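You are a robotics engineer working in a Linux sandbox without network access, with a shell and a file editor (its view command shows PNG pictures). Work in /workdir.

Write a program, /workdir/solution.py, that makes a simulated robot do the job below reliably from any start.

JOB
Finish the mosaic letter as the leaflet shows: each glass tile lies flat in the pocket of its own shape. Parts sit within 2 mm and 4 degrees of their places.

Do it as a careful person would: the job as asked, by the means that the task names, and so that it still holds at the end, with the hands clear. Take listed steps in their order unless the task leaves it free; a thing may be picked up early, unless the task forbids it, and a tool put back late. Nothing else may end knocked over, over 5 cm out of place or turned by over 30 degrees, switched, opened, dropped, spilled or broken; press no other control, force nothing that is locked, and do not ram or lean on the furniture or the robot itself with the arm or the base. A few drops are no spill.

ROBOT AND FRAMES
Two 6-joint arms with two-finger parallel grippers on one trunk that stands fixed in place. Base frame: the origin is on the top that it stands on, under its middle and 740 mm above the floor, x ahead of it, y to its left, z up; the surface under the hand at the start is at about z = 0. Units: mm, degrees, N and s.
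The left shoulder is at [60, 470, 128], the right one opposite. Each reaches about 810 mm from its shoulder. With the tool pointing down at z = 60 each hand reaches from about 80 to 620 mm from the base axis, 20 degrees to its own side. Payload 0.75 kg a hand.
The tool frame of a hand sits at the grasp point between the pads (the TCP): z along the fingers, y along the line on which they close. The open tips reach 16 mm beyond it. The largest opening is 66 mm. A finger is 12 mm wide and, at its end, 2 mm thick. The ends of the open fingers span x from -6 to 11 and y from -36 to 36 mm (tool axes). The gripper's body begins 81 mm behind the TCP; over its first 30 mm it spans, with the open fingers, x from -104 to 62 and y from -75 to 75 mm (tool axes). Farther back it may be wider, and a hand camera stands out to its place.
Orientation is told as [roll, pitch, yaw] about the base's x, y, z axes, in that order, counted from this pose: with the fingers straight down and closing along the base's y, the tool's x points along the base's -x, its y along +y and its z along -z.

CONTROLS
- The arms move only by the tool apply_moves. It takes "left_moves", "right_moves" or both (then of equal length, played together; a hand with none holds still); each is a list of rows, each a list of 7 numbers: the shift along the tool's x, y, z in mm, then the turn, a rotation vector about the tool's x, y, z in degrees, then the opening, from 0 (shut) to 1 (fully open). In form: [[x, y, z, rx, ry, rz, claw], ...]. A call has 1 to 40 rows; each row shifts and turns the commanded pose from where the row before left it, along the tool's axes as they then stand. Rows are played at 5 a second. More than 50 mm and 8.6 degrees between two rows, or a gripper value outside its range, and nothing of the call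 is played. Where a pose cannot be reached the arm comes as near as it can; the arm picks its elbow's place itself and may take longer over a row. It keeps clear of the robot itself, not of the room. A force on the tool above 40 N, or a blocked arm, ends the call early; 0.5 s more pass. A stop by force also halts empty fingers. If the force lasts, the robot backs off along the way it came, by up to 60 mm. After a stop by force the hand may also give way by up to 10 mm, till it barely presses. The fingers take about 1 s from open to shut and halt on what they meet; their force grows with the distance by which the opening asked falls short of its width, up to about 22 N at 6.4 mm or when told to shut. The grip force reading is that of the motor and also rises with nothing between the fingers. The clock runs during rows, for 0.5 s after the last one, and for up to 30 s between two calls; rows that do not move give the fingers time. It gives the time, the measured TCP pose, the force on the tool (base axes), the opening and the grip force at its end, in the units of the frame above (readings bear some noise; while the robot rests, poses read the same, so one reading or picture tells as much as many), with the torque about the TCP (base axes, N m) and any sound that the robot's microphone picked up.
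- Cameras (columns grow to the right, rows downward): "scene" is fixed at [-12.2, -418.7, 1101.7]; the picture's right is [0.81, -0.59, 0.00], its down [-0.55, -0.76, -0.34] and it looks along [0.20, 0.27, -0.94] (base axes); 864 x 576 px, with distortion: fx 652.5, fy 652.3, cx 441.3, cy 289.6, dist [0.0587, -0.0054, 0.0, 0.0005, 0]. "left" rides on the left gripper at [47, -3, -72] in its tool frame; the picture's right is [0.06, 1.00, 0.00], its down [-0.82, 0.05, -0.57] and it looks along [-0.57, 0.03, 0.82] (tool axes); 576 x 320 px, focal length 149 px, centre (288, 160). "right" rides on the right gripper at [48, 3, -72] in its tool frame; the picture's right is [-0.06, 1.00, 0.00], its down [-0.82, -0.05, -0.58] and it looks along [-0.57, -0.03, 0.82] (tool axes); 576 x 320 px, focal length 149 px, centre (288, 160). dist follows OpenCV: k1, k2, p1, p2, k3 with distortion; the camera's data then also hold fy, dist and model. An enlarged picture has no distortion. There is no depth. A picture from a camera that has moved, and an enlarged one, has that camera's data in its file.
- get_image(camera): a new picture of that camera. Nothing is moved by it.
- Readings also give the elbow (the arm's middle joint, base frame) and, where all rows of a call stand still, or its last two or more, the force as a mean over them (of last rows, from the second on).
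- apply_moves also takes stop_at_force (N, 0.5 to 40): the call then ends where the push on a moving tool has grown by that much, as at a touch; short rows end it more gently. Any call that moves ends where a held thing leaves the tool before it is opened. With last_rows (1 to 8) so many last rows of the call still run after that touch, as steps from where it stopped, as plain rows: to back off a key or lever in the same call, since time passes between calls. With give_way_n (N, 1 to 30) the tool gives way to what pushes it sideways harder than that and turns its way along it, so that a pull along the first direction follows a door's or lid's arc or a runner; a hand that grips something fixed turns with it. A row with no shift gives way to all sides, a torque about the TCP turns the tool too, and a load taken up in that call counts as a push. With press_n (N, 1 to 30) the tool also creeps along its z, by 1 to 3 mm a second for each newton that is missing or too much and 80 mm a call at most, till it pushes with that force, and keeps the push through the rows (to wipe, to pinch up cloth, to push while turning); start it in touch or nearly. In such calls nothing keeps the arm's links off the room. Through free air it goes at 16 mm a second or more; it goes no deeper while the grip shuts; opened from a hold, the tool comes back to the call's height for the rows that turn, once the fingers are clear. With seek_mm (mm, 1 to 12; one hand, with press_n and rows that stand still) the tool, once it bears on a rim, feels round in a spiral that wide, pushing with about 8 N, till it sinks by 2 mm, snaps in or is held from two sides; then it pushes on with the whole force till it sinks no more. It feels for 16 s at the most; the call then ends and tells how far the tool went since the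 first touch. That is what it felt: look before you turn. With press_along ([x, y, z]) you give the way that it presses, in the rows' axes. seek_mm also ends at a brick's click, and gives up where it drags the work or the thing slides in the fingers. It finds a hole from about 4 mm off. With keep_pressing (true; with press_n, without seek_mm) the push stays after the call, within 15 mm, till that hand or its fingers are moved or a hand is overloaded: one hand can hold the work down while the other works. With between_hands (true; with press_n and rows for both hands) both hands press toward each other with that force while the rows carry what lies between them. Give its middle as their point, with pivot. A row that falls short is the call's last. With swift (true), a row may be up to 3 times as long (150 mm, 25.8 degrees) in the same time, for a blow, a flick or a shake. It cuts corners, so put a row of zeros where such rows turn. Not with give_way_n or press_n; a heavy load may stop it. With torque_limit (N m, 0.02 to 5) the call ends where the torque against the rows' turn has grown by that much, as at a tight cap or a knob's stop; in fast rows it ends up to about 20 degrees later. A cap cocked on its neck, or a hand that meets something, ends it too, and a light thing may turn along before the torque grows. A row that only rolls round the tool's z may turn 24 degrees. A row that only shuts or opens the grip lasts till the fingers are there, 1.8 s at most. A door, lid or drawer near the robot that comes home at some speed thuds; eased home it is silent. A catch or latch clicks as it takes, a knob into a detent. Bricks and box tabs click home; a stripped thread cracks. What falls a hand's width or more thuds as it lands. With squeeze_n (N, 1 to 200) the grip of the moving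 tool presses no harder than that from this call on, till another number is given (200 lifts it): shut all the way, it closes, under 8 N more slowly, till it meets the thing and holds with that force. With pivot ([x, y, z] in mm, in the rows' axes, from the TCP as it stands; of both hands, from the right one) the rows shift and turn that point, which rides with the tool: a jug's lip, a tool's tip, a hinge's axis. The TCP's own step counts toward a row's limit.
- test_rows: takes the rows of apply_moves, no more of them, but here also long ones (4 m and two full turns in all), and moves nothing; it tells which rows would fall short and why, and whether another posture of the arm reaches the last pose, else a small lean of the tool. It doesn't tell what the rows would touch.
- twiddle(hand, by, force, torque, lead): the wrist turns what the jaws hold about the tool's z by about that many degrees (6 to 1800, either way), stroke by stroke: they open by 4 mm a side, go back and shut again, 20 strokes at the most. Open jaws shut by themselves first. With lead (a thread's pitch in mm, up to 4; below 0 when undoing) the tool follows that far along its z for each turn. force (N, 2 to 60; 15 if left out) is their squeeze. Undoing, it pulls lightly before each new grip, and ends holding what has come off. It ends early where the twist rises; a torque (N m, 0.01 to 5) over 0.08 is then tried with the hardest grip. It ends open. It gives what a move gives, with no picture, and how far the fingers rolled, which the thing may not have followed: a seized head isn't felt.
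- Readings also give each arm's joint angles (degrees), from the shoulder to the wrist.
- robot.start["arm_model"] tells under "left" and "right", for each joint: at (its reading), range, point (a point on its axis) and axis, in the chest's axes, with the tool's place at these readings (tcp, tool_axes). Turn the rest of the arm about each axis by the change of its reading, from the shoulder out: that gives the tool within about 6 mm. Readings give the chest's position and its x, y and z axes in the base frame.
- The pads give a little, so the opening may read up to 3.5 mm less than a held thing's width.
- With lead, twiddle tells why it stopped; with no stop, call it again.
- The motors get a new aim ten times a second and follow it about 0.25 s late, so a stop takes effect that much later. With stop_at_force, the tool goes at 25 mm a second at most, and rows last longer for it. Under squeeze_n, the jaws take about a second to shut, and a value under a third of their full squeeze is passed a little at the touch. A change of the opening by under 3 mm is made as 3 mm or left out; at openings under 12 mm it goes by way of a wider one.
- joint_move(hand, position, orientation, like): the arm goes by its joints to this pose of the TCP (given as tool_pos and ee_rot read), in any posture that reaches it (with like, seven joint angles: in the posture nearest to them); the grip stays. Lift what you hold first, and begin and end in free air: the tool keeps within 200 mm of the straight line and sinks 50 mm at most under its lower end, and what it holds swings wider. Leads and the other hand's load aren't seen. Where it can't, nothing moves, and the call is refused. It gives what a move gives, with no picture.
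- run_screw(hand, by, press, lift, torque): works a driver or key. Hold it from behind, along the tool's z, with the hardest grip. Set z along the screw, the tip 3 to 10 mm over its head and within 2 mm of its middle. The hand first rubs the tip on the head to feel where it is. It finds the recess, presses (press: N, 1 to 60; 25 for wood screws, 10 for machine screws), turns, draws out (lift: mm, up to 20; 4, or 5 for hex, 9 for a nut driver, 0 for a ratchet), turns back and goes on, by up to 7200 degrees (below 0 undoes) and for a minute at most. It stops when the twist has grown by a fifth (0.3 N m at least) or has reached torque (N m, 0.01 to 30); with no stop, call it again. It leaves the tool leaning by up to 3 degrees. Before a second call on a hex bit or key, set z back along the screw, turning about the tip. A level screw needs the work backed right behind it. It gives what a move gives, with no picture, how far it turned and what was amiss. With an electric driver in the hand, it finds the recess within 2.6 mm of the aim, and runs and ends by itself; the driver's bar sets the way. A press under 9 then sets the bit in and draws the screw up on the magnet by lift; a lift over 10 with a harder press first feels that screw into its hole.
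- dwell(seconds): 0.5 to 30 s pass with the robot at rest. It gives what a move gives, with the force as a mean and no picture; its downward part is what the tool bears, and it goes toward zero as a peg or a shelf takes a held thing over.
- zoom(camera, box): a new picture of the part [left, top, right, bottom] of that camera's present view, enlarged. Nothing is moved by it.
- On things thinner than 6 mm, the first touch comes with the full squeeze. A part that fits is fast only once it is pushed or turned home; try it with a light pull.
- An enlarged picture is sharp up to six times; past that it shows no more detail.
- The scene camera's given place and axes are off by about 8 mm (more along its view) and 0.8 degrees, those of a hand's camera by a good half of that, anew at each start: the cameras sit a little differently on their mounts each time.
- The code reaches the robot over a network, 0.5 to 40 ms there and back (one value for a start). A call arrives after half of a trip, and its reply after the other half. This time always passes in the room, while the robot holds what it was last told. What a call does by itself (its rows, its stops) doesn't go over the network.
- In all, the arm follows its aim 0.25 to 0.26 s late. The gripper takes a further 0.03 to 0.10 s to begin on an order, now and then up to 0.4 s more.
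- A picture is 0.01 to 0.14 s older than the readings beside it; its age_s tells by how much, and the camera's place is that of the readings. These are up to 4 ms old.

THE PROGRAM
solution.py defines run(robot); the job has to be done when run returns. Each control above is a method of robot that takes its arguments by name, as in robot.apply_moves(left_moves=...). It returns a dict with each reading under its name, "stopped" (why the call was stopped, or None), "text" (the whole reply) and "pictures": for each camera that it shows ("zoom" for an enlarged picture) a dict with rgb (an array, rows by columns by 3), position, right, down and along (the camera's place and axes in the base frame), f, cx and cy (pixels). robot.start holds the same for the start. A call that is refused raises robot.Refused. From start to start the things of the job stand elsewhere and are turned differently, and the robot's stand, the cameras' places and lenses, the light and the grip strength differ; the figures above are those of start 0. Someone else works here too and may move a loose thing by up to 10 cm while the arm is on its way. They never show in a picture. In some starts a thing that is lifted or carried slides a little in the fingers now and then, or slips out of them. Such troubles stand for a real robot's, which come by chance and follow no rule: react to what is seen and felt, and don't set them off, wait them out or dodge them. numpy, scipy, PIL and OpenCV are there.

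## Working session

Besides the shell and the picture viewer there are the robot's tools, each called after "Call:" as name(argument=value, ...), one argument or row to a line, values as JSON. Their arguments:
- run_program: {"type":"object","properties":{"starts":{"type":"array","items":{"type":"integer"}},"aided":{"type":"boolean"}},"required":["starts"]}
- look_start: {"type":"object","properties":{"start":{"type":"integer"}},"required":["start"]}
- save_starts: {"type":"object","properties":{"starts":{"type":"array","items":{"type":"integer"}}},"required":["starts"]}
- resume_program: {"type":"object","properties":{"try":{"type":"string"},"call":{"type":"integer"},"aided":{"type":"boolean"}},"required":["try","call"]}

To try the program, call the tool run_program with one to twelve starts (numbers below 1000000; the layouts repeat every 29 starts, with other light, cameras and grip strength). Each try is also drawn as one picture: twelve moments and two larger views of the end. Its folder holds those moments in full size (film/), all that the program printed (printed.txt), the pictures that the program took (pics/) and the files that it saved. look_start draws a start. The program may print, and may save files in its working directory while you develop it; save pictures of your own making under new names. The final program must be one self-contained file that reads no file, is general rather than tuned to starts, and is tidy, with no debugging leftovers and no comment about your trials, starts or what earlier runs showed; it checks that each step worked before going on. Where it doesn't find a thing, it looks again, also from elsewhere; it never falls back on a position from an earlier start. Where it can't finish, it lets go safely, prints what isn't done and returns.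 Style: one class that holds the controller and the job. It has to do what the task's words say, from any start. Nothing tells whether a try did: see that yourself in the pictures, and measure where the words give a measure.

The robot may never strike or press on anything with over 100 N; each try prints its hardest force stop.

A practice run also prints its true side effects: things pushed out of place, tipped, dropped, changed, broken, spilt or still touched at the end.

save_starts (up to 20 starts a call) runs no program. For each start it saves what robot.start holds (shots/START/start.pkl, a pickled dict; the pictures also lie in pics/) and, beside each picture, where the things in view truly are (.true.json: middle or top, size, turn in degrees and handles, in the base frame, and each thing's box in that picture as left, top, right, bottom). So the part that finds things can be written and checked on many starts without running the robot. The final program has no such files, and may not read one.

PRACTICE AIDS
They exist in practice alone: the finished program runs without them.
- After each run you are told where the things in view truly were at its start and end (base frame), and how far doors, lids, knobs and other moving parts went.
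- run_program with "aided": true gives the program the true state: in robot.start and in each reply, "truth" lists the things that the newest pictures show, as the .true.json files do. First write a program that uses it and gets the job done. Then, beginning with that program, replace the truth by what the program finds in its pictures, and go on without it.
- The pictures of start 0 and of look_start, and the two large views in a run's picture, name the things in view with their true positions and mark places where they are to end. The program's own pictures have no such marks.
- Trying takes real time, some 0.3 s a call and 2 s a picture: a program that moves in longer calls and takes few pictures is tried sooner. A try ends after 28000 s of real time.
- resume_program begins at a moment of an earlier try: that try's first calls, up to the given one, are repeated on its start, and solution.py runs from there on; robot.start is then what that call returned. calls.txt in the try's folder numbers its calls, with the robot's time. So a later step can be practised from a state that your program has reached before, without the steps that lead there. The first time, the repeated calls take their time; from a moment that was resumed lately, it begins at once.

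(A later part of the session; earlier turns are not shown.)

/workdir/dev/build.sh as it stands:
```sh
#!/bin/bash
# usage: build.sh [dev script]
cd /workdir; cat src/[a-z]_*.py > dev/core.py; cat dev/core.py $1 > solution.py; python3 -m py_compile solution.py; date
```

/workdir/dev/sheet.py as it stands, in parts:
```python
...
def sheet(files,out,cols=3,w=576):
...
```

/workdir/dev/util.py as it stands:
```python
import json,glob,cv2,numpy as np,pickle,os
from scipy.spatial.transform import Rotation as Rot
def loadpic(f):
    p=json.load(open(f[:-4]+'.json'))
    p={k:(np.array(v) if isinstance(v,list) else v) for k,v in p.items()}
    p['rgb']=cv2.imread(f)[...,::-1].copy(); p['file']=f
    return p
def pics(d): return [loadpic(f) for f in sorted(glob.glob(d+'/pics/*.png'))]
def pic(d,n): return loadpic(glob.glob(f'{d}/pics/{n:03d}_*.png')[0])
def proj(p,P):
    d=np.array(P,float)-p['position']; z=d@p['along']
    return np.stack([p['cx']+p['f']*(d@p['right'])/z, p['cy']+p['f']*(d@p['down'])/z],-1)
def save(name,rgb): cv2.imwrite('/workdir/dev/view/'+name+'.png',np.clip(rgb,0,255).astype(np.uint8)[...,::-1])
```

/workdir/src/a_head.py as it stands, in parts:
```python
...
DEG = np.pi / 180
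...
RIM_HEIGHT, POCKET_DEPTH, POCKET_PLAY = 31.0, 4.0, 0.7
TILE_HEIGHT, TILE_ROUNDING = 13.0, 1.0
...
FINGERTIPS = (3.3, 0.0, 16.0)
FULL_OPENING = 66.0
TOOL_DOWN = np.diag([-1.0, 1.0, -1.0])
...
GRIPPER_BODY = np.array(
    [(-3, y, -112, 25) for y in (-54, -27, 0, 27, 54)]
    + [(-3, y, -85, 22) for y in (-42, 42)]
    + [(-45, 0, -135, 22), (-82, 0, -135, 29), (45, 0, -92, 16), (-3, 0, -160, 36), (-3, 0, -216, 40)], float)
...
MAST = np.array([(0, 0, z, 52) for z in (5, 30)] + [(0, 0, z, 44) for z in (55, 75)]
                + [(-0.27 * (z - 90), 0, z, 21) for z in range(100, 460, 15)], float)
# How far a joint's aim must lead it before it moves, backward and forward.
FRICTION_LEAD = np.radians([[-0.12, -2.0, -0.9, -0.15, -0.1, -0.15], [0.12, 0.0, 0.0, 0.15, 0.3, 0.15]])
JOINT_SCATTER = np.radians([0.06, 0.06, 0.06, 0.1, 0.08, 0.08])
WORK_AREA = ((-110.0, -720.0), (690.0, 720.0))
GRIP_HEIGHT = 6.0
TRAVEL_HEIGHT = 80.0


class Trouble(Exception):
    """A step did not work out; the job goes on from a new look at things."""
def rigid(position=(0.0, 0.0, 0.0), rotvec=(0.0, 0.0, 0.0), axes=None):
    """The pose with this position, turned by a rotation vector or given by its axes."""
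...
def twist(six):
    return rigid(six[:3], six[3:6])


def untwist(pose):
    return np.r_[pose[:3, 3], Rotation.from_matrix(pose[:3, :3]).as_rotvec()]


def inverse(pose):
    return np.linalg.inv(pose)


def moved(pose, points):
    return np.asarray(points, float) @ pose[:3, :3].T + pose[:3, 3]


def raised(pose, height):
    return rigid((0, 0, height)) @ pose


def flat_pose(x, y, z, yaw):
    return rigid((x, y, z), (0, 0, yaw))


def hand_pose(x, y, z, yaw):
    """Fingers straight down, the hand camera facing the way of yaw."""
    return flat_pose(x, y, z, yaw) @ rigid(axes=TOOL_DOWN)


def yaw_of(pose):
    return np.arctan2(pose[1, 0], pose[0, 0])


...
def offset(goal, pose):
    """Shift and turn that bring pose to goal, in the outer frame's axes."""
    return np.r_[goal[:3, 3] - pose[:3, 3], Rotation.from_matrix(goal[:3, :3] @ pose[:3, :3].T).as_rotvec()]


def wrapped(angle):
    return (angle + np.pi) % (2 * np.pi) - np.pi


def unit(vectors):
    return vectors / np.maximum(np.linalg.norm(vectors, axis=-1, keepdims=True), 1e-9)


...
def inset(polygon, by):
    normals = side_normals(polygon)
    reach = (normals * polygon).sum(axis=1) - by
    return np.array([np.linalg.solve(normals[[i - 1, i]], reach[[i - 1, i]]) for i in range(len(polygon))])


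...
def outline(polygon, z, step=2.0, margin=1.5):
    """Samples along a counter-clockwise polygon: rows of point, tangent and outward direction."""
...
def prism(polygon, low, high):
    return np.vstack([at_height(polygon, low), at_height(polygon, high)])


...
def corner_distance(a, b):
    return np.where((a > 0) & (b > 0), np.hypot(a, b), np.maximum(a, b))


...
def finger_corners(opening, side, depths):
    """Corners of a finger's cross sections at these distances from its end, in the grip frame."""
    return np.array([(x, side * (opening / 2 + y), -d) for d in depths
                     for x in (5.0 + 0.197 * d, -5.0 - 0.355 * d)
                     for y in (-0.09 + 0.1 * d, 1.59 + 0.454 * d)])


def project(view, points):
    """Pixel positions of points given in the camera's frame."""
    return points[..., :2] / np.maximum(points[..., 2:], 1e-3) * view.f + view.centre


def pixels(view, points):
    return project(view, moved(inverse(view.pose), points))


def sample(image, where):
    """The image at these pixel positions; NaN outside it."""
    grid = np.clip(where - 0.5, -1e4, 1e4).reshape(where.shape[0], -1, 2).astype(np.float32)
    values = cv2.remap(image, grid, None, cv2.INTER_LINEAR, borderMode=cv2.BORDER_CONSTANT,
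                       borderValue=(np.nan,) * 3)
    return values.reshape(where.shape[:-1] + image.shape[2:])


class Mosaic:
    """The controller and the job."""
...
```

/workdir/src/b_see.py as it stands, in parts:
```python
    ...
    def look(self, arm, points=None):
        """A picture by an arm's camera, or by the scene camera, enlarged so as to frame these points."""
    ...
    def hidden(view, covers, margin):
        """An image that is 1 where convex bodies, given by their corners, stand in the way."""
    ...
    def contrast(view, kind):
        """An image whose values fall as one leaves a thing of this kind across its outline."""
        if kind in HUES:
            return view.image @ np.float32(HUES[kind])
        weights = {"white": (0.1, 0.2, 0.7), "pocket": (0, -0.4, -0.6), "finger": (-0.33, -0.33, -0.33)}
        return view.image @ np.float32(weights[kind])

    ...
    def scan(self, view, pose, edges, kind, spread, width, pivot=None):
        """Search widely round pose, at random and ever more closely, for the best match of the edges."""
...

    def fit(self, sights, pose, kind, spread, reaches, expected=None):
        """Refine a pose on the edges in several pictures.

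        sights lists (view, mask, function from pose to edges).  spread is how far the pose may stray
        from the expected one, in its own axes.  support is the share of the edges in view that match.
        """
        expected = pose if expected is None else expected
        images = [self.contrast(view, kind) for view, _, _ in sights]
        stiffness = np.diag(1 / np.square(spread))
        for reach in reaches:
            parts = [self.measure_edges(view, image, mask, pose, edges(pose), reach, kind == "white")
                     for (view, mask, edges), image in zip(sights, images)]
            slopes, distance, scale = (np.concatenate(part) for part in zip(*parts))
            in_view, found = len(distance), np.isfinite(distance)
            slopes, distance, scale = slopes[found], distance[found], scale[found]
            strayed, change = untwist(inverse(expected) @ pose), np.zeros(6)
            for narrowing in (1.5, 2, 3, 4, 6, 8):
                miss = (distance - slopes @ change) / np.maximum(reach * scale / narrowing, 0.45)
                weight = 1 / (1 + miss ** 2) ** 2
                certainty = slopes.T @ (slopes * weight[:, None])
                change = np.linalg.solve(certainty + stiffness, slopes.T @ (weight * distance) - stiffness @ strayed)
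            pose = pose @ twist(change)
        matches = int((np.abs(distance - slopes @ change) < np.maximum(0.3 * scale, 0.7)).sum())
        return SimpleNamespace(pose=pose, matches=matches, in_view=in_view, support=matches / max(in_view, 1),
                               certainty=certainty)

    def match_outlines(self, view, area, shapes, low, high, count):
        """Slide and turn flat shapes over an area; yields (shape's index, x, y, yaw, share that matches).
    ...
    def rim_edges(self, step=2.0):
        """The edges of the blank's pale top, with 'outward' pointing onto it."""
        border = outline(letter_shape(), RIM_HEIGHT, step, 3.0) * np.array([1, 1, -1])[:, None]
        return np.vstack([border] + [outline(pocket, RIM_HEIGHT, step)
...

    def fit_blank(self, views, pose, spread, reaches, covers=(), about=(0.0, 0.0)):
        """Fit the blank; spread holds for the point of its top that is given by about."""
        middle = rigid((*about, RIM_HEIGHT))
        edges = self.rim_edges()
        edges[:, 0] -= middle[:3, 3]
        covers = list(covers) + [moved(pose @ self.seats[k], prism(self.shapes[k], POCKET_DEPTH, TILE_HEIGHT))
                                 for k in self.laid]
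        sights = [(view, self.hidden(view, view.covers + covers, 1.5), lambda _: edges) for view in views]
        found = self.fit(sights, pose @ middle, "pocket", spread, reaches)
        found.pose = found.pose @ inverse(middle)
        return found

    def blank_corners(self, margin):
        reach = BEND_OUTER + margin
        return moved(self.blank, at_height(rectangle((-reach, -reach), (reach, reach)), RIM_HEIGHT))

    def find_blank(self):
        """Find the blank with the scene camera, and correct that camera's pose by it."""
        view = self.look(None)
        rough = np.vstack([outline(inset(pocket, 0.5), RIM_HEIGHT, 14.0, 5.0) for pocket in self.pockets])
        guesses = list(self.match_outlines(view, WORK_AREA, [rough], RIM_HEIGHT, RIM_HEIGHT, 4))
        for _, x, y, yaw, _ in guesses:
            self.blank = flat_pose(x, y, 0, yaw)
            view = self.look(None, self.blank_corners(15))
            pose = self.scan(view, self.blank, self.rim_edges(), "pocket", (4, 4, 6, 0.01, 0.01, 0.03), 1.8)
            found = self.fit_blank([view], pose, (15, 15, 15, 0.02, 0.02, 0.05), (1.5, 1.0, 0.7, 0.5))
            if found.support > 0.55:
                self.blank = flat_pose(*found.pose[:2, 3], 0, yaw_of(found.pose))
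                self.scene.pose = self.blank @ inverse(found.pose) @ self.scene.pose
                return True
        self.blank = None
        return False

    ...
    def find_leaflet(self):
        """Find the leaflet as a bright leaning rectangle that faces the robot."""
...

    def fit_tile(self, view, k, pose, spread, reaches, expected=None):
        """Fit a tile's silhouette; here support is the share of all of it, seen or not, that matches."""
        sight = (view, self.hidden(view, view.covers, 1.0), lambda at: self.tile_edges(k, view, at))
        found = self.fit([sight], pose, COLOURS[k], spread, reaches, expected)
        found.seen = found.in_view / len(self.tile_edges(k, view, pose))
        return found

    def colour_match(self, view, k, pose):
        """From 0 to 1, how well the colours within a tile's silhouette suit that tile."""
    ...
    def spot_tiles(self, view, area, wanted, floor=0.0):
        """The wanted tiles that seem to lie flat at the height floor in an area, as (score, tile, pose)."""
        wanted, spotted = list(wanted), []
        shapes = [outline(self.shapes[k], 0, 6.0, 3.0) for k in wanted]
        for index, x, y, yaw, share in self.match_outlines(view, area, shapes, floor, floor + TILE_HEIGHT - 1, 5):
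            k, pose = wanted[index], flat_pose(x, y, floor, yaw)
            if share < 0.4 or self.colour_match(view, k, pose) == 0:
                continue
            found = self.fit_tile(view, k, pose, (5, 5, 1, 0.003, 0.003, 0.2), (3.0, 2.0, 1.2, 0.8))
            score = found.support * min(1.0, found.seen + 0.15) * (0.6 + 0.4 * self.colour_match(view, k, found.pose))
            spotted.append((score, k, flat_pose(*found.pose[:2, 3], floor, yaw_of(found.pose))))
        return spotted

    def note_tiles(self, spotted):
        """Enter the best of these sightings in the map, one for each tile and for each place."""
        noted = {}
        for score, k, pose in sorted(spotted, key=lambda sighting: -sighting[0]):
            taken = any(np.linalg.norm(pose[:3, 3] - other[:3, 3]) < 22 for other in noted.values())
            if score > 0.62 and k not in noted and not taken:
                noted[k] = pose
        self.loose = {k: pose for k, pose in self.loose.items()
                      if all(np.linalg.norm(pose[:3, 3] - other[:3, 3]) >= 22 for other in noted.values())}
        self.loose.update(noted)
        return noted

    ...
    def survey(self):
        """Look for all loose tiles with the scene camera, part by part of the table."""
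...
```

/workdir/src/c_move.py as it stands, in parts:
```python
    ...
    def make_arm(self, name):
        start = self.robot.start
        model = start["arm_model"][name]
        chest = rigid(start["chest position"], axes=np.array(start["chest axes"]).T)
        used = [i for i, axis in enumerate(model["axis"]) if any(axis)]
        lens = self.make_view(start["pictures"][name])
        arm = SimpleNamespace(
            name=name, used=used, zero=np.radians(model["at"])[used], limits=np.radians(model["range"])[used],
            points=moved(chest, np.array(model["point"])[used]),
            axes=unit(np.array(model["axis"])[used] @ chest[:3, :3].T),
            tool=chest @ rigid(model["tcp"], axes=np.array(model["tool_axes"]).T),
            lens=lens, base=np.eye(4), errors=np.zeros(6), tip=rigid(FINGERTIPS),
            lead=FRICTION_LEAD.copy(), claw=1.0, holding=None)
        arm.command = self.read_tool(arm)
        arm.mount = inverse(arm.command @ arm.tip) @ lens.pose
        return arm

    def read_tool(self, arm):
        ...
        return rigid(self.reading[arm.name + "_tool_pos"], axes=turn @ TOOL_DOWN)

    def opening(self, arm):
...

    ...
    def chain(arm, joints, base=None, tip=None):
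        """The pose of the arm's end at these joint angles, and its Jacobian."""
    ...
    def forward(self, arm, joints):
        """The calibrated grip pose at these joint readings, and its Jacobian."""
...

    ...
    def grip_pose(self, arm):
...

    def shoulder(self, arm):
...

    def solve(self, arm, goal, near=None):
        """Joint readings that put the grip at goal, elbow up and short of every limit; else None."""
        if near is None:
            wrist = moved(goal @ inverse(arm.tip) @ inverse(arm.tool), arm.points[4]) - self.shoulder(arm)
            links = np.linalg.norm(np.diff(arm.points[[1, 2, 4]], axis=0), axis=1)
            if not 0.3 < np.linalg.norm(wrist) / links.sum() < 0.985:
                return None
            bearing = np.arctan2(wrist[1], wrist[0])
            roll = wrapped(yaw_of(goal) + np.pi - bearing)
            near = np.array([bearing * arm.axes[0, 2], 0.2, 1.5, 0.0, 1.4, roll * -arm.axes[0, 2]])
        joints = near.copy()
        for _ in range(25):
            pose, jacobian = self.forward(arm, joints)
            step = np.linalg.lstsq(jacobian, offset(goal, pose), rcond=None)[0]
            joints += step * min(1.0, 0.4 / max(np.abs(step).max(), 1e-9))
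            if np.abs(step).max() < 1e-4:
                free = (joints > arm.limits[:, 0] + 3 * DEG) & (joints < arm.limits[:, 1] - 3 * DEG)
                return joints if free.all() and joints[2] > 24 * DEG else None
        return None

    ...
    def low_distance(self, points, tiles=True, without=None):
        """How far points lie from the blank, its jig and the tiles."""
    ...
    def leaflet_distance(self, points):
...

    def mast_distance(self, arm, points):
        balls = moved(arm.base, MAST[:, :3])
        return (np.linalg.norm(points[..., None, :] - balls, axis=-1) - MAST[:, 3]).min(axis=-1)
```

```bash
cd /workdir && python3 - <<'E'
import re
p='src/b_see.py'; s=open(p).read()
s=s.replace("""            score = found.support * min(1.0, found.seen + 0.15) * (0.6 + 0.4 * self.colour_match(view, k, found.pose))
""","""            score = (share + found.support) / 2 * min(1.0, found.seen + 0.15) \\
                * (0.6 + 0.4 * self.colour_match(view, k, found.pose))
""").replace("if score > 0.62 and","if score > 0.68 and")
open(p,'w').write(s)
p='src/c_move.py'; s=open(p).read()
s=s.replace("""            lead=FRICTION_LEAD.copy(), claw=1.0, holding=None)
        arm.command = self.read_tool(arm)
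        arm.mount = inverse(arm.command @ arm.tip) @ lens.pose
""","""            sightings=[], lead=FRICTION_LEAD.copy(), aim=None, gap=FULL_OPENING, load=None, parked=False)
        arm.mount = inverse(self.read_tool(arm) @ arm.tip) @ lens.pose
""")
i=s.index("    def mast_distance")
s=s[:i]+'''    def tall_distance(self, points):
        """How far points lie from the leaflet, the mast and the arms' feet, less what these may be off by."""
        gaps = [self.leaflet_distance(points)]
        gaps += [np.linalg.norm(points - ball[:3], axis=-1) - ball[3] for ball in MAST]
        gaps += [corner_distance(np.linalg.norm(points[..., :2] - self.shoulder(arm)[:2], axis=-1) - radius,
                                 points[..., 2] - height) for arm in self.arms for radius, height in ARM_FOOT]
        return np.min(gaps, axis=0) - 5

    def clearance(self, grips, gap, without=None, load=None, body_only=False):
        """For each grip pose, the room round the gripper and its load, if its fingers stand gap apart."""
        balls = [GRIPPER_BODY]
        for side in (1, -1):
            corners = finger_corners(gap, side, (0, 7, 15, 28, 45)).reshape(-1, 2, 2, 3)
            balls.append(np.pad(np.vstack([corners.reshape(-1, 3), *corners.mean(axis=1)]), ((0, 0), (0, 1))))
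        if load:
            edge = outline(self.shapes[load.tile], 0.0, 8.0, 0.0)[:, 0]
            balls.append(np.pad(moved(load.pose, edge), ((0, 0), (0, 1))))
        balls = np.vstack(balls)
        points = balls[:, :3] @ grips[:, :3, :3].transpose(0, 2, 1) + grips[:, None, :3, 3]
        gaps = np.minimum(self.low_distance(points, without=without), self.tall_distance(points))
        return (gaps - balls[:, 3]).min(axis=1)

    # ------------------------------------------------------------------ motion

    def rows(self, arm, aims):
        """The rows that lead from the present aim through these joint aims."""
        rows, last = [], self.chain(arm, arm.aim)[0]
        for aim in aims:
            pose = self.chain(arm, aim)[0]
            step = untwist(inverse(last) @ pose)
            parts = int(max(np.linalg.norm(step[:3]) / 49, np.linalg.norm(step[3:]) / (8.5 * DEG))) + 1
            for before, after in itertools.pairwise(twist(step * share) for share in np.linspace(0, 1, parts + 1)):
                row = untwist(inverse(before) @ after)
                rows.append([*row[:3].tolist(), *np.degrees(row[3:]).tolist(), arm.gap / FULL_OPENING])
            last = pose
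        return rows

    def play(self, arm, aims):
        """Move through joint aims; after a stop the robot's own aim is no longer known."""
        rows = self.rows(arm, aims)
        arm.aim, arm.parked = aims[-1], False
        for first in range(0, len(rows), 40):
            self.reading = self.robot.apply_moves(**{arm.name + "_moves": rows[first:first + 40]})
            if self.reading["stopped"]:
                arm.aim = None
                raise Trouble(f"the {arm.name} arm stopped: {self.reading['stopped']}")

    def jump(self, arm, joints):
        """Go to joint angles by the robot's own move, which also makes its aim known."""
        tool = self.chain(arm, joints)[0]
        like = np.zeros(7)
        like[arm.used] = np.degrees(joints)
        turn = Rotation.from_matrix(tool[:3, :3] @ TOOL_DOWN).as_euler("xyz", degrees=True)
        self.reading = self.robot.joint_move(hand=arm.name, position=tool[:3, 3].tolist(),
                                             orientation=turn.tolist(), like=like.tolist())
        arm.aim = joints

    def set_gap(self, arm, gap):
        arm.gap = float(np.clip(gap, 0, FULL_OPENING))
        self.play(arm, [arm.aim])

    def follow(self, arm, path):
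        """Follow a path of joint angles, each aim leading its joint by what friction holds back."""
        before = self.joints(arm)
        lead, ways, aims = arm.aim - before, np.zeros(6, int), []
        for last, joints in itertools.pairwise([before, *path]):
            moving = np.abs(joints - last) > 0.002 * DEG
            ways[moving] = np.sign(joints - last)[moving]
            lead = np.where(moving, np.where(ways > 0, *arm.lead[::-1]), lead)
            aims.append(joints + lead)
        self.play(arm, aims)

    def waypoints(self, arm, corners, pace):
        """Evenly timed joint angles along straight pieces in joint space, easing in and out."""
        lengths = []
        for a, b in itertools.pairwise(corners):
            speed = self.forward(arm, (a + b) / 2)[1] @ (b - a)
            lengths.append(max(np.linalg.norm(speed[:3]) / pace, np.linalg.norm(speed[3:]) / (7.5 * DEG), 0.01))
        marks = np.r_[0, np.cumsum(lengths)]
        speeds = np.convolve(np.ones(int(marks[-1]) + 1), (0.4, 0.35, 0.25))
        spots = np.cumsum(speeds) / speeds.sum() * marks[-1]
        return np.array([np.interp(spots, marks, column) for column in np.transpose(corners)]).T

    def route(self, arm, end):
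        """The lowest clear path to these joint angles, drawn in toward the shoulder if need be; else None."""
        start = self.joints(arm)
        ends = [self.forward(arm, joints)[0] for joints in (start, end)]
        without = arm.load.tile if arm.load else None
        gap = max(arm.gap, self.opening(arm))
        needed = min(8.0, self.clearance(np.array(ends), gap, without, arm.load).min() - 1)
        for radius, height in itertools.product((np.inf, 400, 280), (0, 38, 60, 80, 120, 180)):
            vias = []
            for pose, joints in zip(ends, (start, end)):
                above = raised(pose, max(0.0, height - pose[2, 3]))
                outward = (pose[:3, 3] - self.shoulder(arm)) * (1, 1, 0)
                drawn_in = rigid(-unit(outward) * max(0.0, np.linalg.norm(outward) - radius)) @ above
                vias.append([self.solve(arm, via, joints) for via in (above, drawn_in)])
            corners = [start, *vias[0], *vias[1][::-1], end]
            if any(joints is None for joints in corners):
                continue
            path = self.waypoints(arm, corners, 40)
            fine = np.vstack([path, (path[1:] + path[:-1]) / 2])
            grips = np.array([self.forward(arm, joints)[0] for joints in fine])
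            if self.clearance(grips, gap, without, arm.load).min() >= needed:
                return path
        return None

    def travel(self, arm, goal):
        """Bring the grip to goal through free air, with the other arm out of the way."""
        for other in self.arms:
            if other is not arm:
                self.park(other)
        end = self.solve(arm, goal)
        path = None if end is None else self.route(arm, end)
        if path is None:
            raise Trouble(f"no clear way for the {arm.name} arm")
        self.follow(arm, path)

    def park_pose(self, arm, yaw):
        return hand_pose(PARK[0], PARK[1] * np.sign(arm.points[1, 1]), PARK[2], yaw)

    def park(self, arm):
        if not arm.parked:
            end = self.solve(arm, self.park_pose(arm, 0.0))
            end[5] = np.clip(self.joints(arm)[5], -100 * DEG, 100 * DEG)
            path = self.route(arm, end)
            if path is None:
                raise Trouble(f"no clear way to park the {arm.name} arm")
            self.follow(arm, path)
            arm.parked = True

    def shift(self, arm, goal):
        """A short, slow move of the grip."""
        start = self.joints(arm)
        end = self.solve(arm, goal, start)
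        if end is None:
            raise Trouble(f"out of the {arm.name} arm's reach")
        self.follow(arm, self.waypoints(arm, [start, end], 16))

    def steer(self, arm, goal, tolerance, tries=6):
        """Nudge the grip to goal within tolerance (sideways, up, tilt, yaw); tells whether it got there.

        Each joint sticks and jumps a little, so only those are moved that are likely to do good.
        An error in height counts as lying along the shoulder's swing, which the way down will take.
        """
        sideways, up, tilt, yaw = tolerance
        for attempt in itertools.count():
            joints = self.joints(arm)
            pose, jacobian = self.forward(arm, joints)
            weights = np.eye(6)
            weights[:2, 2] = -jacobian[:2, 1] / jacobian[2, 1]
            weights /= np.array([sideways, sideways, up, tilt, tilt, yaw])[:, None]
            error, effects = weights @ offset(goal, pose), weights @ jacobian
            arrived = max(np.hypot(*error[:2]), np.abs(error[2:]).max()) < 1
            if arrived or attempt == tries:
                return arrived
            options = []
            for chosen in map(np.array, itertools.product((False, True), repeat=6)):
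                change = np.zeros(6)
                change[chosen] = np.linalg.lstsq(effects[:, chosen], error, rcond=None)[0]
                scatter = np.square(effects[:, chosen] * JOINT_SCATTER[chosen]).sum()
                options.append((np.square(error - effects @ change).sum() + scatter, change))
            change = min(options[1:], key=lambda option: option[0])[1]
            self.nudge(arm, joints, change)

    def nudge(self, arm, joints, change):
        """Turn some joints a little while the others rest, and learn how far aims must lead."""
        ways = (change > 0).astype(int)
        lead = np.where(change == 0, arm.lead.mean(axis=0), arm.lead[ways, range(6)])
        self.play(arm, [joints + lead + change * share for share in (0.5, 1.0)])
        after = self.joints(arm)
        for j in np.flatnonzero(change):
            short = joints[j] + change[j] - after[j]
            arm.lead[ways[j], j] += 0.8 * np.clip(short, -0.4 * DEG, 0.4 * DEG)

    # ------------------------------------------------------------- calibration

    def calibrate_mount(self, arm):
        """Find where the hand camera truly sits by the outline of the fingers, half and fully open."""
        sights = []
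        for gap in (FULL_OPENING / 2, FULL_OPENING):
            self.set_gap(arm, gap)
            view = self.look(arm, moved(self.grip_pose(arm), [(0, -55, -15), (0, 55, -15), (0, 0, 5)]))
            view.pose, edges = arm.mount, finger_edges(self.opening(arm))
            sights.append((view, self.hidden(view, [], 0), lambda _, edges=edges: edges))
        shifts = np.array(list(itertools.product(np.arange(-11, 11.1, 0.8), repeat=3)))
        scores = 0
        for view, _, edges in sights:
            image, edge = np.log(view.image.mean(axis=2) + 15), edges(None)
            inner, outer = (sample(image, pixels(view, edge[:, 0] + by * edge[:, 2] + shifts[:, None]))
                            for by in (-1.0, 1.0))
            scores = scores + np.clip(np.nan_to_num(outer - inner), -0.6, 0.6).mean(axis=1)
        found = self.fit(sights, rigid(shifts[scores.argmax()]), "finger", (4, 4, 4, 0.005, 0.005, 0.005),
                         (1.5, 1.0, 0.6, 0.4), np.eye(4))
        if found.support > 0.6:
            arm.mount = inverse(found.pose) @ arm.mount
        return found.support > 0.6

    def fit_arm(self, arm):
        """Fit the arm's foot, joint offsets and fingertips to where its camera has seen the blank."""
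        foot = rigid(arm.points[1] * (1, 1, 0))
        spread = np.r_[40, 40, 3, np.radians([0.4, 0.4, 3]), np.radians([0.1, 1.5, 1.5, 3, 2, 2]),
                       1.5, 1.5, 1.5, np.radians([0.6, 0.6, 0.6])]

        def misses(scaled):
            values = scaled * spread
            arm.base, arm.errors = foot @ twist(values[:6]) @ inverse(foot), values[6:12]
            arm.tip = rigid(FINGERTIPS) @ twist(values[12:])
            return np.concatenate([scaled] + [offset(self.blank @ grip, self.forward(arm, joints)[0])
                                              / np.repeat((0.5, 0.15 * DEG), 3) for joints, grip in arm.sightings])

        return misses(least_squares(misses, np.zeros(18), loss="soft_l1", f_scale=3.0, max_nfev=30).x)[18:]

    def sight_blank(self, arm):
        """Look at the blank from where the hand is, and add what is seen to the arm's calibration."""
        first = not arm.sightings
        view = self.look(arm, self.blank_corners(90 if first else 20))
        guesses = [self.blank]
        if first:
            area = self.blank[:2, 3] - 110, self.blank[:2, 3] + 110
            guesses = [flat_pose(x, y, 0, yaw) for _, x, y, yaw, _ in
                       self.match_outlines(view, area, [self.rough_rim()], RIM_HEIGHT, RIM_HEIGHT, 3)]
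        for guess in guesses * 2:
            spread, pivot = ((4, 4, 7, 0.05, 0.05, 0.03), None) if first else ((4, 4, 4, 0.03, 0.03, 0.03), view.pose)
            pose = self.scan(view, guess, self.rim_edges(), "pocket", spread, 1.8, pivot)
            found = self.fit_blank([view], pose, (20, 20, 20, 0.1, 0.1, 0.1), (2.0, 1.5, 1.0, 0.7, 0.5))
            if found.support > 0.65 and found.matches > 200:
                arm.sightings.append((self.joints(arm), inverse(found.pose) @ self.grip_pose(arm)))
                self.fit_arm(arm)
                return True
        return False

    def calibrate(self, arm):
        """Calibrate an arm by looking at the blank from several sides."""
        for short, aside, height, turn in CALIBRATION_VIEWS:
            toward = self.blank[:2, 3] - self.shoulder(arm)[:2]
            radius = min(np.linalg.norm(toward) - short, 620 - 0.9 * height)
            bearing = np.arctan2(toward[1], toward[0]) + aside / radius
            x, y = self.shoulder(arm)[:2] + radius * np.array([np.cos(bearing), np.sin(bearing)])
            goal = hand_pose(x, y, height, bearing + turn * DEG)
            if self.solve(arm, goal) is not None and self.clearance(goal[None], arm.gap)[0] > 20:
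                self.travel(arm, goal)
                self.sight_blank(arm)
            if len(arm.sightings) >= 5:
                break
        self.anchor()
        return len(arm.sightings) >= 3

    def anchor(self):
        """Move the map so that the calibrated arms stand where the robot's model has them."""
        arms = [arm for arm in self.arms if arm.sightings]
        if not arms:
            return
        seen, told = np.array([self.shoulder(arm) for arm in arms]), np.array([arm.points[1] for arm in arms])
        yaw = wrapped(np.arctan2(*(told[0] - told[-1])[1::-1]) - np.arctan2(*(seen[0] - seen[-1])[1::-1]))
        change = flat_pose(*told.mean(axis=0)[:2], 0, yaw) @ rigid((*-seen.mean(axis=0)[:2], 0))
        self.blank, self.leaflet, self.scene.pose = (change @ p for p in (self.blank, self.leaflet, self.scene.pose))
        for arm in arms:
            arm.base = change @ arm.base

'''
open(p,'w').write(s)

p='src/a_head.py'; s=open(p).read()
s=s.replace("""# How far a joint's aim""","""# Cylinders (radius, height) that cover an arm's foot.
ARM_FOOT = ((105.0, 20.0), (72.0, 150.0))
# How far a joint's aim""")
s=s.replace("""GRIP_HEIGHT = 6.0
TRAVEL_HEIGHT = 80.0
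""","""PARK = (270.0, 480.0, 200.0)
# Hand poses from which the blank is seen: short of its middle, aside, height and turn in degrees.
CALIBRATION_VIEWS = ((90, 0, 200, 0), (80, 110, 110, -70), (-10, 0, 130, 160), (80, -110, 110, 70), (220, 0, 90, 0),
                     (140, 60, 150, -30), (140, -60, 150, 30), (50, 0, 110, -100), (160, 0, 180, 0))
GRIP_HEIGHT = 6.5
""")
s=s.replace('''def project(view, points):''','''def finger_edges(opening):
    """The outline of both fingers' ends as the hand camera sees it; rows as from outline."""
    rows = []
    for side in (1, -1):
        ends, backs = finger_corners(opening, side, (0, 22)).reshape(2, 4, 3)
        for a, b, outward in ((ends[1], backs[1], (0, side, 0)), (ends[0], ends[2], (0, -side, 0)),
                              (ends[2], backs[2], (0, -side, 0))):
            rows += [(a + share * (b - a), unit(b - a), outward) for share in np.linspace(0.1, 0.9, 12)]
    return np.array(rows)


def project(view, points):''')
open(p,'w').write(s)
p='src/b_see.py'; s=open(p).read()
s=s.replace("""        rough = np.vstack([outline(inset(pocket, 0.5), RIM_HEIGHT, 14.0, 5.0) for pocket in self.pockets])
        guesses = list(self.match_outlines(view, WORK_AREA, [rough], RIM_HEIGHT, RIM_HEIGHT, 4))
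""","""        guesses = list(self.match_outlines(view, WORK_AREA, [self.rough_rim()], RIM_HEIGHT, RIM_HEIGHT, 4))
""").replace('''    def fit_blank(''','''    def rough_rim(self):
        return np.vstack([outline(inset(pocket, 0.5), RIM_HEIGHT, 14.0, 5.0) for pocket in self.pockets])

    def fit_blank(''')
open(p,'w').write(s)
E
bash dev/build.sh; cd dev; python3 - <<'E'
from util import *; from core import *
class Fake: pass
r=Fake(); r.start=pickle.load(open('../shots/1/start.pkl','rb')); m=Mosaic(r)
import time
for arm in m.arms:
    print(arm.axes[0], np.degrees(m.joints(arm)).round(2))
    sg=np.sign(arm.points[1,1])
    for (x,y,z,yaw) in [(270,480,200,0),(300,0,30,90),(300,0,30,-90),(390,0,50,170),(61,305,6,0),(100,330,6,-100),(550,300,6,40),(0,100,6,10)]:
        t=time.time(); q=m.solve(arm,hand_pose(x,sg*y,z,yaw*DEG)); print(arm.name,x,y,z,yaw,None if q is None else np.degrees(q).round(0),round(time.time()-t,4))
E
```

```text
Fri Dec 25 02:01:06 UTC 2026
[ 0.  0. -1.] [ 4.9080e+01 -7.8000e-01  7.9570e+01 -1.0000e-02  1.0187e+02  4.8970e+01]
left 270 480 200 0 [ -3. -28. 119.  -0.  89.  -3.] 0.0012
left 300 0 30 90 [ 63.  39.  66.   0.  75. 153.] 0.0009
left 300 0 30 -90 [ 63.  40.  64.  -0.  76. -27.] 0.001
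left 390 0 50 170 [  55.   51.   39.   -0.   89. -135.] 0.0011
left 61 305 6 0 [ 88. -21. 155.   0.  46.  88.] 0.0009
left 100 330 6 -100 None 0.0001
left 550 300 6 40 [19. 40. 70.  0. 71. 59.] 0.0009
left 0 100 6 10 [ 99.  15. 112.   0.  53. 109.] 0.0008
[0. 0. 1.] [5.4130e+01 2.8930e+01 5.0370e+01 7.0000e-02 1.0157e+02 5.4090e+01]
right 270 480 200 0 [ -3. -28. 119.   0.  89.  -3.] 0.0009
right 300 0 30 90 [ 63.  40.  64.  -0.  76. -27.] 0.001
right 300 0 30 -90 [ 63.  39.  66.   0.  75. 153.] 0.0008
right 390 0 50 170 [  55.   52.   38.   -0.   90. -115.] 0.0011
right 61 305 6 0 [ 88. -21. 155.   0.  46.  88.] 0.0009
right 100 330 6 -100 None 0.0001
right 550 300 6 40 [ 19.  40.  69.  -0.  71. -21.] 0.0009
right 0 100 6 10 [ 99.  15. 112.   0.  53.  89.] 0.0008
```

```bash
cd /workdir && python3 - <<'E'
p='src/c_move.py'; s=open(p).read()
s=s.replace("if not 0.3 < np","if not 0.2 < np")
open(p,'w').write(s)
p='src/b_see.py'; s=open(p).read()
old=s[s.index("    def fit(self, sights"):s.index("        for reach in reaches:\n            parts")]
new='''    def fit(self, sights, pose, kind, spread, reaches, expected=None, about=np.eye(4)):
        """Refine a pose on the edges in several pictures.

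        sights lists (view, mask, function from pose to edges).  spread is how far the model's frame
        about may stray from where it is expected.  support is the share of the edges in view that match.
        """
        expected = pose if expected is None else expected
        images = [self.contrast(view, kind) for view, _, _ in sights]
        turn = about[:3, :3].T
        scaling = np.block([[turn, turn @ np.cross(np.eye(3), about[:3, 3]).T], [0 * turn, turn]])
        scaling /= np.array(spread)[:, None]
        stiffness = scaling.T @ scaling
'''
s=s.replace(old,new)
s=s.replace("""        return SimpleNamespace(pose=pose, matches=matches, in_view=in_view, support=matches / max(in_view, 1),
                               certainty=certainty)""","""        return SimpleNamespace(pose=pose, matches=matches, in_view=in_view, support=matches / max(in_view, 1))""")
old=s[s.index("    def fit_blank("):s.index("    def blank_corners")]
new='''    def fit_blank(self, view, pose, spread, reaches, about=rigid((0, 0, RIM_HEIGHT))):
        edges = self.rim_edges()
        covers = [moved(pose @ self.seats[k], prism(self.shapes[k], POCKET_DEPTH, TILE_HEIGHT)) for k in self.laid]
        sight = (view, self.hidden(view, view.covers + covers, 1.5), lambda _: edges)
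        return self.fit([sight], pose, "pocket", spread, reaches, about=about)

'''
s=s.replace(old,new).replace("self.fit_blank([view], ","self.fit_blank(view, ")
s=s.replace("""    def fit_tile(self, view, k, pose, spread, reaches, expected=None):
        \"\"\"Fit a tile's silhouette; here support is the share of all of it, seen or not, that matches.\"\"\"""","""    def fit_tile(self, view, k, pose, spread, reaches, expected=None, about=np.eye(4)):
        \"\"\"Fit a tile's silhouette; seen is the share of it that is in view.\"\"\"""").replace("spread, reaches, expected)\n        found.seen","spread, reaches, expected, about)\n        found.seen")
open(p,'w').write(s)
p='src/c_move.py'; s=open(p).read()
s=s.replace("self.fit_blank([view], ","self.fit_blank(view, ")
open(p,'w').write(s)
E
cat > dev/s2.py <<'E'


import pickle, time
def run(robot):
    truth=robot.start['truth']
    m=Mosaic(robot); t0=time.time()
    for arm in m.arms:
        m.jump(arm,m.solve(arm,m.park_pose(arm,0))); arm.parked=True
    ok=m.find_blank(); m.find_leaflet()
    fit=m.fit
    def logfit(sights,pose,kind,*a,**k):
        r=fit(sights,pose,kind,*a,**k)
        if kind in('pocket','finger'): print(kind[0],'%d/%d'%(r.matches,r.in_view),end=' ')
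        return r
    m.fit=logfit
    for arm in m.arms:
        m0=arm.mount
        print(m.calibrate_mount(arm),(arm.mount-m0)[:3,3].round(1),m.calibrate(arm))
        r=m.fit_arm(arm).reshape(-1,6); print(' rms',np.sqrt((r**2).mean(0)).round(1),'err',np.degrees(arm.errors).round(1),'t %.0f sim %.0f'%(time.time()-t0,m.reading['time']))
    B=[t for t in truth if t['name'].startswith('mosaic')][0]
    print('blank err',(m.blank[:2,3]-B['centre'][:2]).round(1),round(yaw_of(m.blank)/DEG,2))
    m.survey()
    T=[t for t in truth if t['name']=='glass tile']
    out=[]
    for k,p in sorted(m.loose.items()):
        c=moved(p,[*(m.shapes[k].min(0)+m.shapes[k].max(0))/2,0])
        t=min(T,key=lambda t:np.linalg.norm(c[:2]-t['centre'][:2]))
        out.append('%d:%.0f,%.0f'%(k,np.linalg.norm(c[:2]-t['centre'][:2]),wrapped(yaw_of(p)-(t['yaw']+90)*DEG)/DEG))
    print(*out)
E
bash dev/build.sh dev/s2.py
```

```text
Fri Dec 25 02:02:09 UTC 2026
```

Call:
run_program(
  starts=[1,3,10,12],
  aided=true,
)

```text
start 1: the program ran to its end; ended at 77 s after 48 calls; force stops 0; side effects: none; picture: runs/012_start1/film.png
truly, at the start (base frame, mm): glass tile middle [90.0, 119.0, 7.0], turned -152.0 degrees; glass tile middle [354.0, 352.0, 7.0], turned 55.0 degrees; glass tile middle [118.0, -300.0, 7.0], turned -93.0 degrees; glass tile middle [432.0, 430.0, 7.0], turned 102.0 degrees; glass tile middle [316.0, -268.0, 7.0], turned -134.0 degrees; glass tile middle [225.0, 217.0, 7.0], turned -159.0 degrees; glass tile middle [315.0, -426.0, 7.0], turned -15.0 degrees; glass tile middle [-2.0, -103.0, 7.0], turned -4.0 degrees; glass tile middle [313.0, 180.0, 7.0], turned -176.0 degrees; glass tile middle [323.0, 278.0, 7.0], turned -130.0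 degrees; glass tile middle [153.0, 353.0, 7.0], turned 40.0 degrees; leaflet middle [499.0, 2.0, 133.0], turned -97.0 degrees; mosaic letter blank middle [252.0, -10.0, 16.0], turned -90.0 degrees
truly, at the end (base frame, mm): glass tile middle [90.0, 119.0, 7.0], turned -152.0 degrees; glass tile middle [354.0, 352.0, 7.0], turned 55.0 degrees; glass tile middle [118.0, -300.0, 7.0], turned -93.0 degrees; glass tile middle [432.0, 430.0, 7.0], turned 102.0 degrees; glass tile middle [316.0, -268.0, 7.0], turned -134.0 degrees; glass tile middle [225.0, 217.0, 7.0], turned -159.0 degrees; glass tile middle [315.0, -426.0, 7.0], turned -15.0 degrees; glass tile middle [-2.0, -103.0, 7.0], turned -4.0 degrees; glass tile middle [313.0, 180.0, 7.0], turned -176.0 degrees; glass tile middle [323.0, 278.0, 7.0], turned -130.0 degrees; glass tile middle [153.0, 353.0, 7.0], turned 40.0 degrees; mosaic letter blank middle [252.0, -10.0, 16.0], turned -90.0 degrees; glue bottle middle [550.0, 560.0, 88.0], turned -80.0 degrees; leaflet middle [499.0, 2.0, 133.0], turned -97.0 degrees
f 141/142 p 681/1140 p 321/1147 p 288/1185 p 676/1140 p 303/1149 p 190/1098 p 573/1082 p 374/1071 p 493/1091 p 572/1083 p 269/1068 p 482/1086 p 609/733 p 535/1024 p 535/1024 p 792/1223 p 791/1223 p 772/1074 p 581/1088 p 571/1085 p 576/892 p 576/892 p 647/1097 p 642/1097 True [ 0.7 -5.7  3.7] False
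 rms [0.  0.1 0.1 0.  0.  0.1] err [-0.  -0.3  0.4 -0.7 -0.   0.9] t 59 sim 47
f 144/144 p 1074/1076 p 1070/1072 p 890/896 p 1109/1109 p 1193/1203 True [-0.6  1.6  1.3] True
 rms [0.3 0.3 0.5 0.2 0.3 0.6] err [ 0.  -0.3 -0.3 -3.9  1.5  2. ] t 89 sim 74
blank err [ 0.5 -0.7] -0.47
1:4,-1 2:2,-1 3:5,-0 5:3,1 6:1,-1 7:3,-0 8:4,-1 9:4,-0

start 3: the program ran to its end; ended at 59 s after 40 calls; force stops 0; side effects: none; picture: runs/012_start3/film.png
truly, at the start (base frame, mm): glass tile middle [197.0, -273.0, 7.0], turned 74.0 degrees; glass tile middle [484.0, 455.0, 7.0], turned -141.0 degrees; glass tile middle [212.0, -67.0, 7.0], turned -36.0 degrees; glass tile middle [240.0, 307.0, 7.0], turned -162.0 degrees; glass tile middle [314.0, -214.0, 7.0], turned -155.0 degrees; glass tile middle [361.0, 393.0, 7.0], turned -141.0 degrees; glass tile middle [357.0, -68.0, 7.0], turned -79.0 degrees; glass tile middle [370.0, -321.0, 7.0], turned 91.0 degrees; glass tile middle [316.0, 487.0, 7.0], turned 96.0 degrees; glass tile middle [121.0, 152.0, 7.0], turned -5.0 degrees; glass tile middle [218.0, 435.0, 7.0], turned -84.0 degrees; glass tile middle [129.0, 20.0, 7.0], turned 86.0 degrees; mosaic letter blank middle [302.0, 90.0, 16.0], turned -90.0 degrees; leaflet middle [562.0, 156.0, 133.0], turned -93.0 degrees
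truly, at the end (base frame, mm): glass tile middle [197.0, -273.0, 7.0], turned 74.0 degrees; glass tile middle [484.0, 455.0, 7.0], turned -141.0 degrees; glass tile middle [212.0, -67.0, 7.0], turned -36.0 degrees; glass tile middle [240.0, 307.0, 7.0], turned -162.0 degrees; glass tile middle [314.0, -214.0, 7.0], turned -155.0 degrees; glass tile middle [361.0, 393.0, 7.0], turned -141.0 degrees; glass tile middle [357.0, -68.0, 7.0], turned -79.0 degrees; glass tile middle [370.0, -321.0, 7.0], turned 91.0 degrees; glass tile middle [316.0, 487.0, 7.0], turned 96.0 degrees; glass tile middle [121.0, 152.0, 7.0], turned -5.0 degrees; glass tile middle [218.0, 435.0, 7.0], turned -84.0 degrees; glass tile middle [129.0, 20.0, 7.0], turned 86.0 degrees; mosaic letter blank middle [302.0, 90.0, 16.0], turned -90.0 degrees; glue bottle middle [600.0, 660.0, 88.0], turned -80.0 degrees; leaflet middle [562.0, 156.0, 133.0], turned -93.0 degrees
f 141/143 p 1108/1108 p 1123/1124 p 795/796 p 1026/1034 p 1228/1228 True [-0.6 -5.3  1. ] True
 rms [0.  0.1 0.2 0.2 0.3 0.3] err [-0.   0.   0.   2.3 -0.4  1.1] t 39 sim 30
f 143/144 p 1140/1145 p 1036/1041 p 546/554 p 1020/1026 p 1162/1166 True [ 2.8 -2.7  5.5] True
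 rms [0.1 0.1 0.3 0.3 0.3 0.1] err [-0.   0.3  0.5 -0.4  1.2 -0.8] t 67 sim 56
blank err [-0.9 -2.3] -0.51
0:5,-0 1:5,-3 2:2,0 3:2,-0 5:3,-1 7:5,-0 8:4,-0 9:1,-0 10:2,-1 11:1,-0

start 10: the program ran to its end; ended at 60 s after 40 calls; force stops 0; side effects: none; picture: runs/012_start10/film.png
truly, at the start (base frame, mm): glass tile middle [158.0, -175.0, 7.0], turned 67.0 degrees; glass tile middle [287.0, 351.0, 7.0], turned 133.0 degrees; glass tile middle [396.0, -117.0, 7.0], turned -22.0 degrees; glass tile middle [389.0, 523.0, 7.0], turned -128.0 degrees; glass tile middle [362.0, -256.0, 7.0], turned 162.0 degrees; glass tile middle [136.0, 90.0, 7.0], turned -48.0 degrees; glass tile middle [155.0, -317.0, 7.0], turned 57.0 degrees; glass tile middle [466.0, -218.0, 7.0], turned -14.0 degrees; glass tile middle [61.0, 305.0, 7.0], turned 22.0 degrees; glass tile middle [202.0, 278.0, 7.0], turned -16.0 degrees; glass tile middle [517.0, 432.0, 7.0], turned 97.0 degrees; glass tile middle [276.0, -184.0, 7.0], turned 104.0 degrees; mosaic letter blank middle [302.0, 90.0, 16.0], turned -90.0 degrees; leaflet middle [577.0, 80.0, 133.0], turned -88.0 degrees
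truly, at the end (base frame, mm): glass tile middle [158.0, -175.0, 7.0], turned 67.0 degrees; glass tile middle [287.0, 351.0, 7.0], turned 133.0 degrees; glass tile middle [396.0, -117.0, 7.0], turned -22.0 degrees; glass tile middle [389.0, 523.0, 7.0], turned -128.0 degrees; glass tile middle [362.0, -256.0, 7.0], turned 162.0 degrees; glass tile middle [136.0, 90.0, 7.0], turned -48.0 degrees; glass tile middle [155.0, -317.0, 7.0], turned 57.0 degrees; glass tile middle [466.0, -218.0, 7.0], turned -14.0 degrees; glass tile middle [61.0, 305.0, 7.0], turned 22.0 degrees; glass tile middle [202.0, 278.0, 7.0], turned -16.0 degrees; glass tile middle [517.0, 432.0, 7.0], turned 97.0 degrees; glass tile middle [276.0, -184.0, 7.0], turned 104.0 degrees; mosaic letter blank middle [302.0, 90.0, 16.0], turned -90.0 degrees; glue bottle middle [600.0, 660.0, 88.0], turned -80.0 degrees; leaflet middle [577.0, 80.0, 133.0], turned -88.0 degrees
f 143/143 p 1221/1228 p 1144/1144 p 846/850 p 1073/1074 p 1211/1212 True [-0.3 -1.1  7.1] True
 rms [0.1 0.2 0.2 0.2 0.2 0.2] err [ 0.  -0.   0.3  4.2 -0.2 -0.9] t 38 sim 30
f 144/144 p 900/1071 p 953/1015 p 566/584 p 972/1021 p 937/1162 True [ 4.9 -1.5 -7.2] True
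 rms [0.3 0.5 2.2 0.9 0.6 0.3] err [ 0.   1.   0.2 -6.1 -1.   1.5] t 67 sim 58
blank err [ 0.5 -4.2] 0.22
0:5,0 1:4,0 2:4,1 3:3,-1 5:5,-4 6:5,-0 7:4,-0 8:5,0 10:2,0 11:4,0

start 12: the program ran to its end; ended at 60 s after 40 calls; force stops 0; side effects: none; picture: runs/012_start12/film.png
truly, at the start (base frame, mm): glass tile middle [249.0, -183.0, 7.0], turned -145.0 degrees; glass tile middle [160.0, 359.0, 7.0], turned -65.0 degrees; glass tile middle [99.0, -198.0, 7.0], turned -6.0 degrees; glass tile middle [291.0, 208.0, 7.0], turned 101.0 degrees; glass tile middle [300.0, -336.0, 7.0], turned 116.0 degrees; glass tile middle [130.0, 84.0, 7.0], turned 147.0 degrees; glass tile middle [186.0, -272.0, 7.0], turned -82.0 degrees; glass tile middle [459.0, -341.0, 7.0], turned -168.0 degrees; glass tile middle [371.0, 381.0, 7.0], turned 90.0 degrees; glass tile middle [288.0, 288.0, 7.0], turned 98.0 degrees; glass tile middle [151.0, 183.0, 7.0], turned -167.0 degrees; glass tile middle [130.0, -84.0, 7.0], turned -37.0 degrees; mosaic letter blank middle [302.0, -10.0, 16.0], turned -90.0 degrees; leaflet middle [567.0, 29.0, 133.0], turned -90.0 degrees
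truly, at the end (base frame, mm): glass tile middle [249.0, -183.0, 7.0], turned -145.0 degrees; glass tile middle [160.0, 359.0, 7.0], turned -65.0 degrees; glass tile middle [99.0, -198.0, 7.0], turned -6.0 degrees; glass tile middle [291.0, 208.0, 7.0], turned 101.0 degrees; glass tile middle [300.0, -336.0, 7.0], turned 116.0 degrees; glass tile middle [130.0, 84.0, 7.0], turned 147.0 degrees; glass tile middle [186.0, -272.0, 7.0], turned -82.0 degrees; glass tile middle [459.0, -341.0, 7.0], turned -168.0 degrees; glass tile middle [371.0, 381.0, 7.0], turned 90.0 degrees; glass tile middle [288.0, 288.0, 7.0], turned 98.0 degrees; glass tile middle [151.0, 183.0, 7.0], turned -167.0 degrees; glass tile middle [130.0, -84.0, 7.0], turned -37.0 degrees; mosaic letter blank middle [302.0, -10.0, 16.0], turned -90.0 degrees; glue bottle middle [600.0, 560.0, 88.0], turned -80.0 degrees; leaflet middle [567.0, 29.0, 133.0], turned -90.0 degrees
f 144/144 p 1156/1156 p 1052/1052 p 692/702 p 1070/1076 p 1152/1153 True [ 3.2  2.6 -2.4] True
 rms [0.1 0.2 0.4 0.3 0.2 0.2] err [-0.  -0.1 -0.5  1.4 -0.6  2.1] t 36 sim 30
f 144/144 p 1086/1177 p 1051/1119 p 863/881 p 1038/1078 p 1036/1156 True [-0.6 -5.3 -0. ] True
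 rms [0.3 0.1 0.4 0.3 0.6 0.3] err [-0.  -0.4 -0.7  4.9 -0.8 -0. ] t 66 sim 57
blank err [5.8 2.3] 0.06
0:7,0 1:7,1 2:7,0 3:6,-0 5:7,0 7:7,-1 8:6,0 9:6,0 10:6,0 11:6,0
```

```bash
cd /workdir && ls runs/012_start1/pics | grep png | tr '\n' ' '; ls runs/012_start10/pics | grep png | tr '\n' ' '; cd dev; python3 - <<'E'
from util import *; from sheet import sheet
a=sorted(glob.glob('../runs/012_start1/pics/*.png')); b=sorted(glob.glob('../runs/012_start10/pics/*.png'))
sheet([a[8],a[9],b[15],b[19]],'view/s.png',2,760)
E
```

```text
000_left.png 000_right.png 000_scene.png 003_zoom.png 004_zoom.png 006_zoom.png 008_zoom.png 010_zoom.png 013_zoom.png 015_zoom.png 018_zoom.png 020_zoom.png 023_zoom.png 025_zoom.png 027_zoom.png 030_zoom.png 032_zoom.png 035_zoom.png 037_zoom.png 041_zoom.png 043_zoom.png 046_zoom.png 048_zoom.png 051_zoom.png 052_zoom.png 053_zoom.png 054_zoom.png 055_zoom.png 056_zoom.png 057_zoom.png 000_left.png 000_right.png 000_scene.png 003_zoom.png 004_zoom.png 006_zoom.png 008_zoom.png 010_zoom.png 013_zoom.png 015_zoom.png 018_zoom.png 020_zoom.png 023_zoom.png 025_zoom.png 027_zoom.png 031_zoom.png 034_zoom.png 037_zoom.png 039_zoom.png 042_zoom.png 043_zoom.png 044_zoom.png 045_zoom.png 046_zoom.png 047_zoom.png 048_zoom.png 
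```

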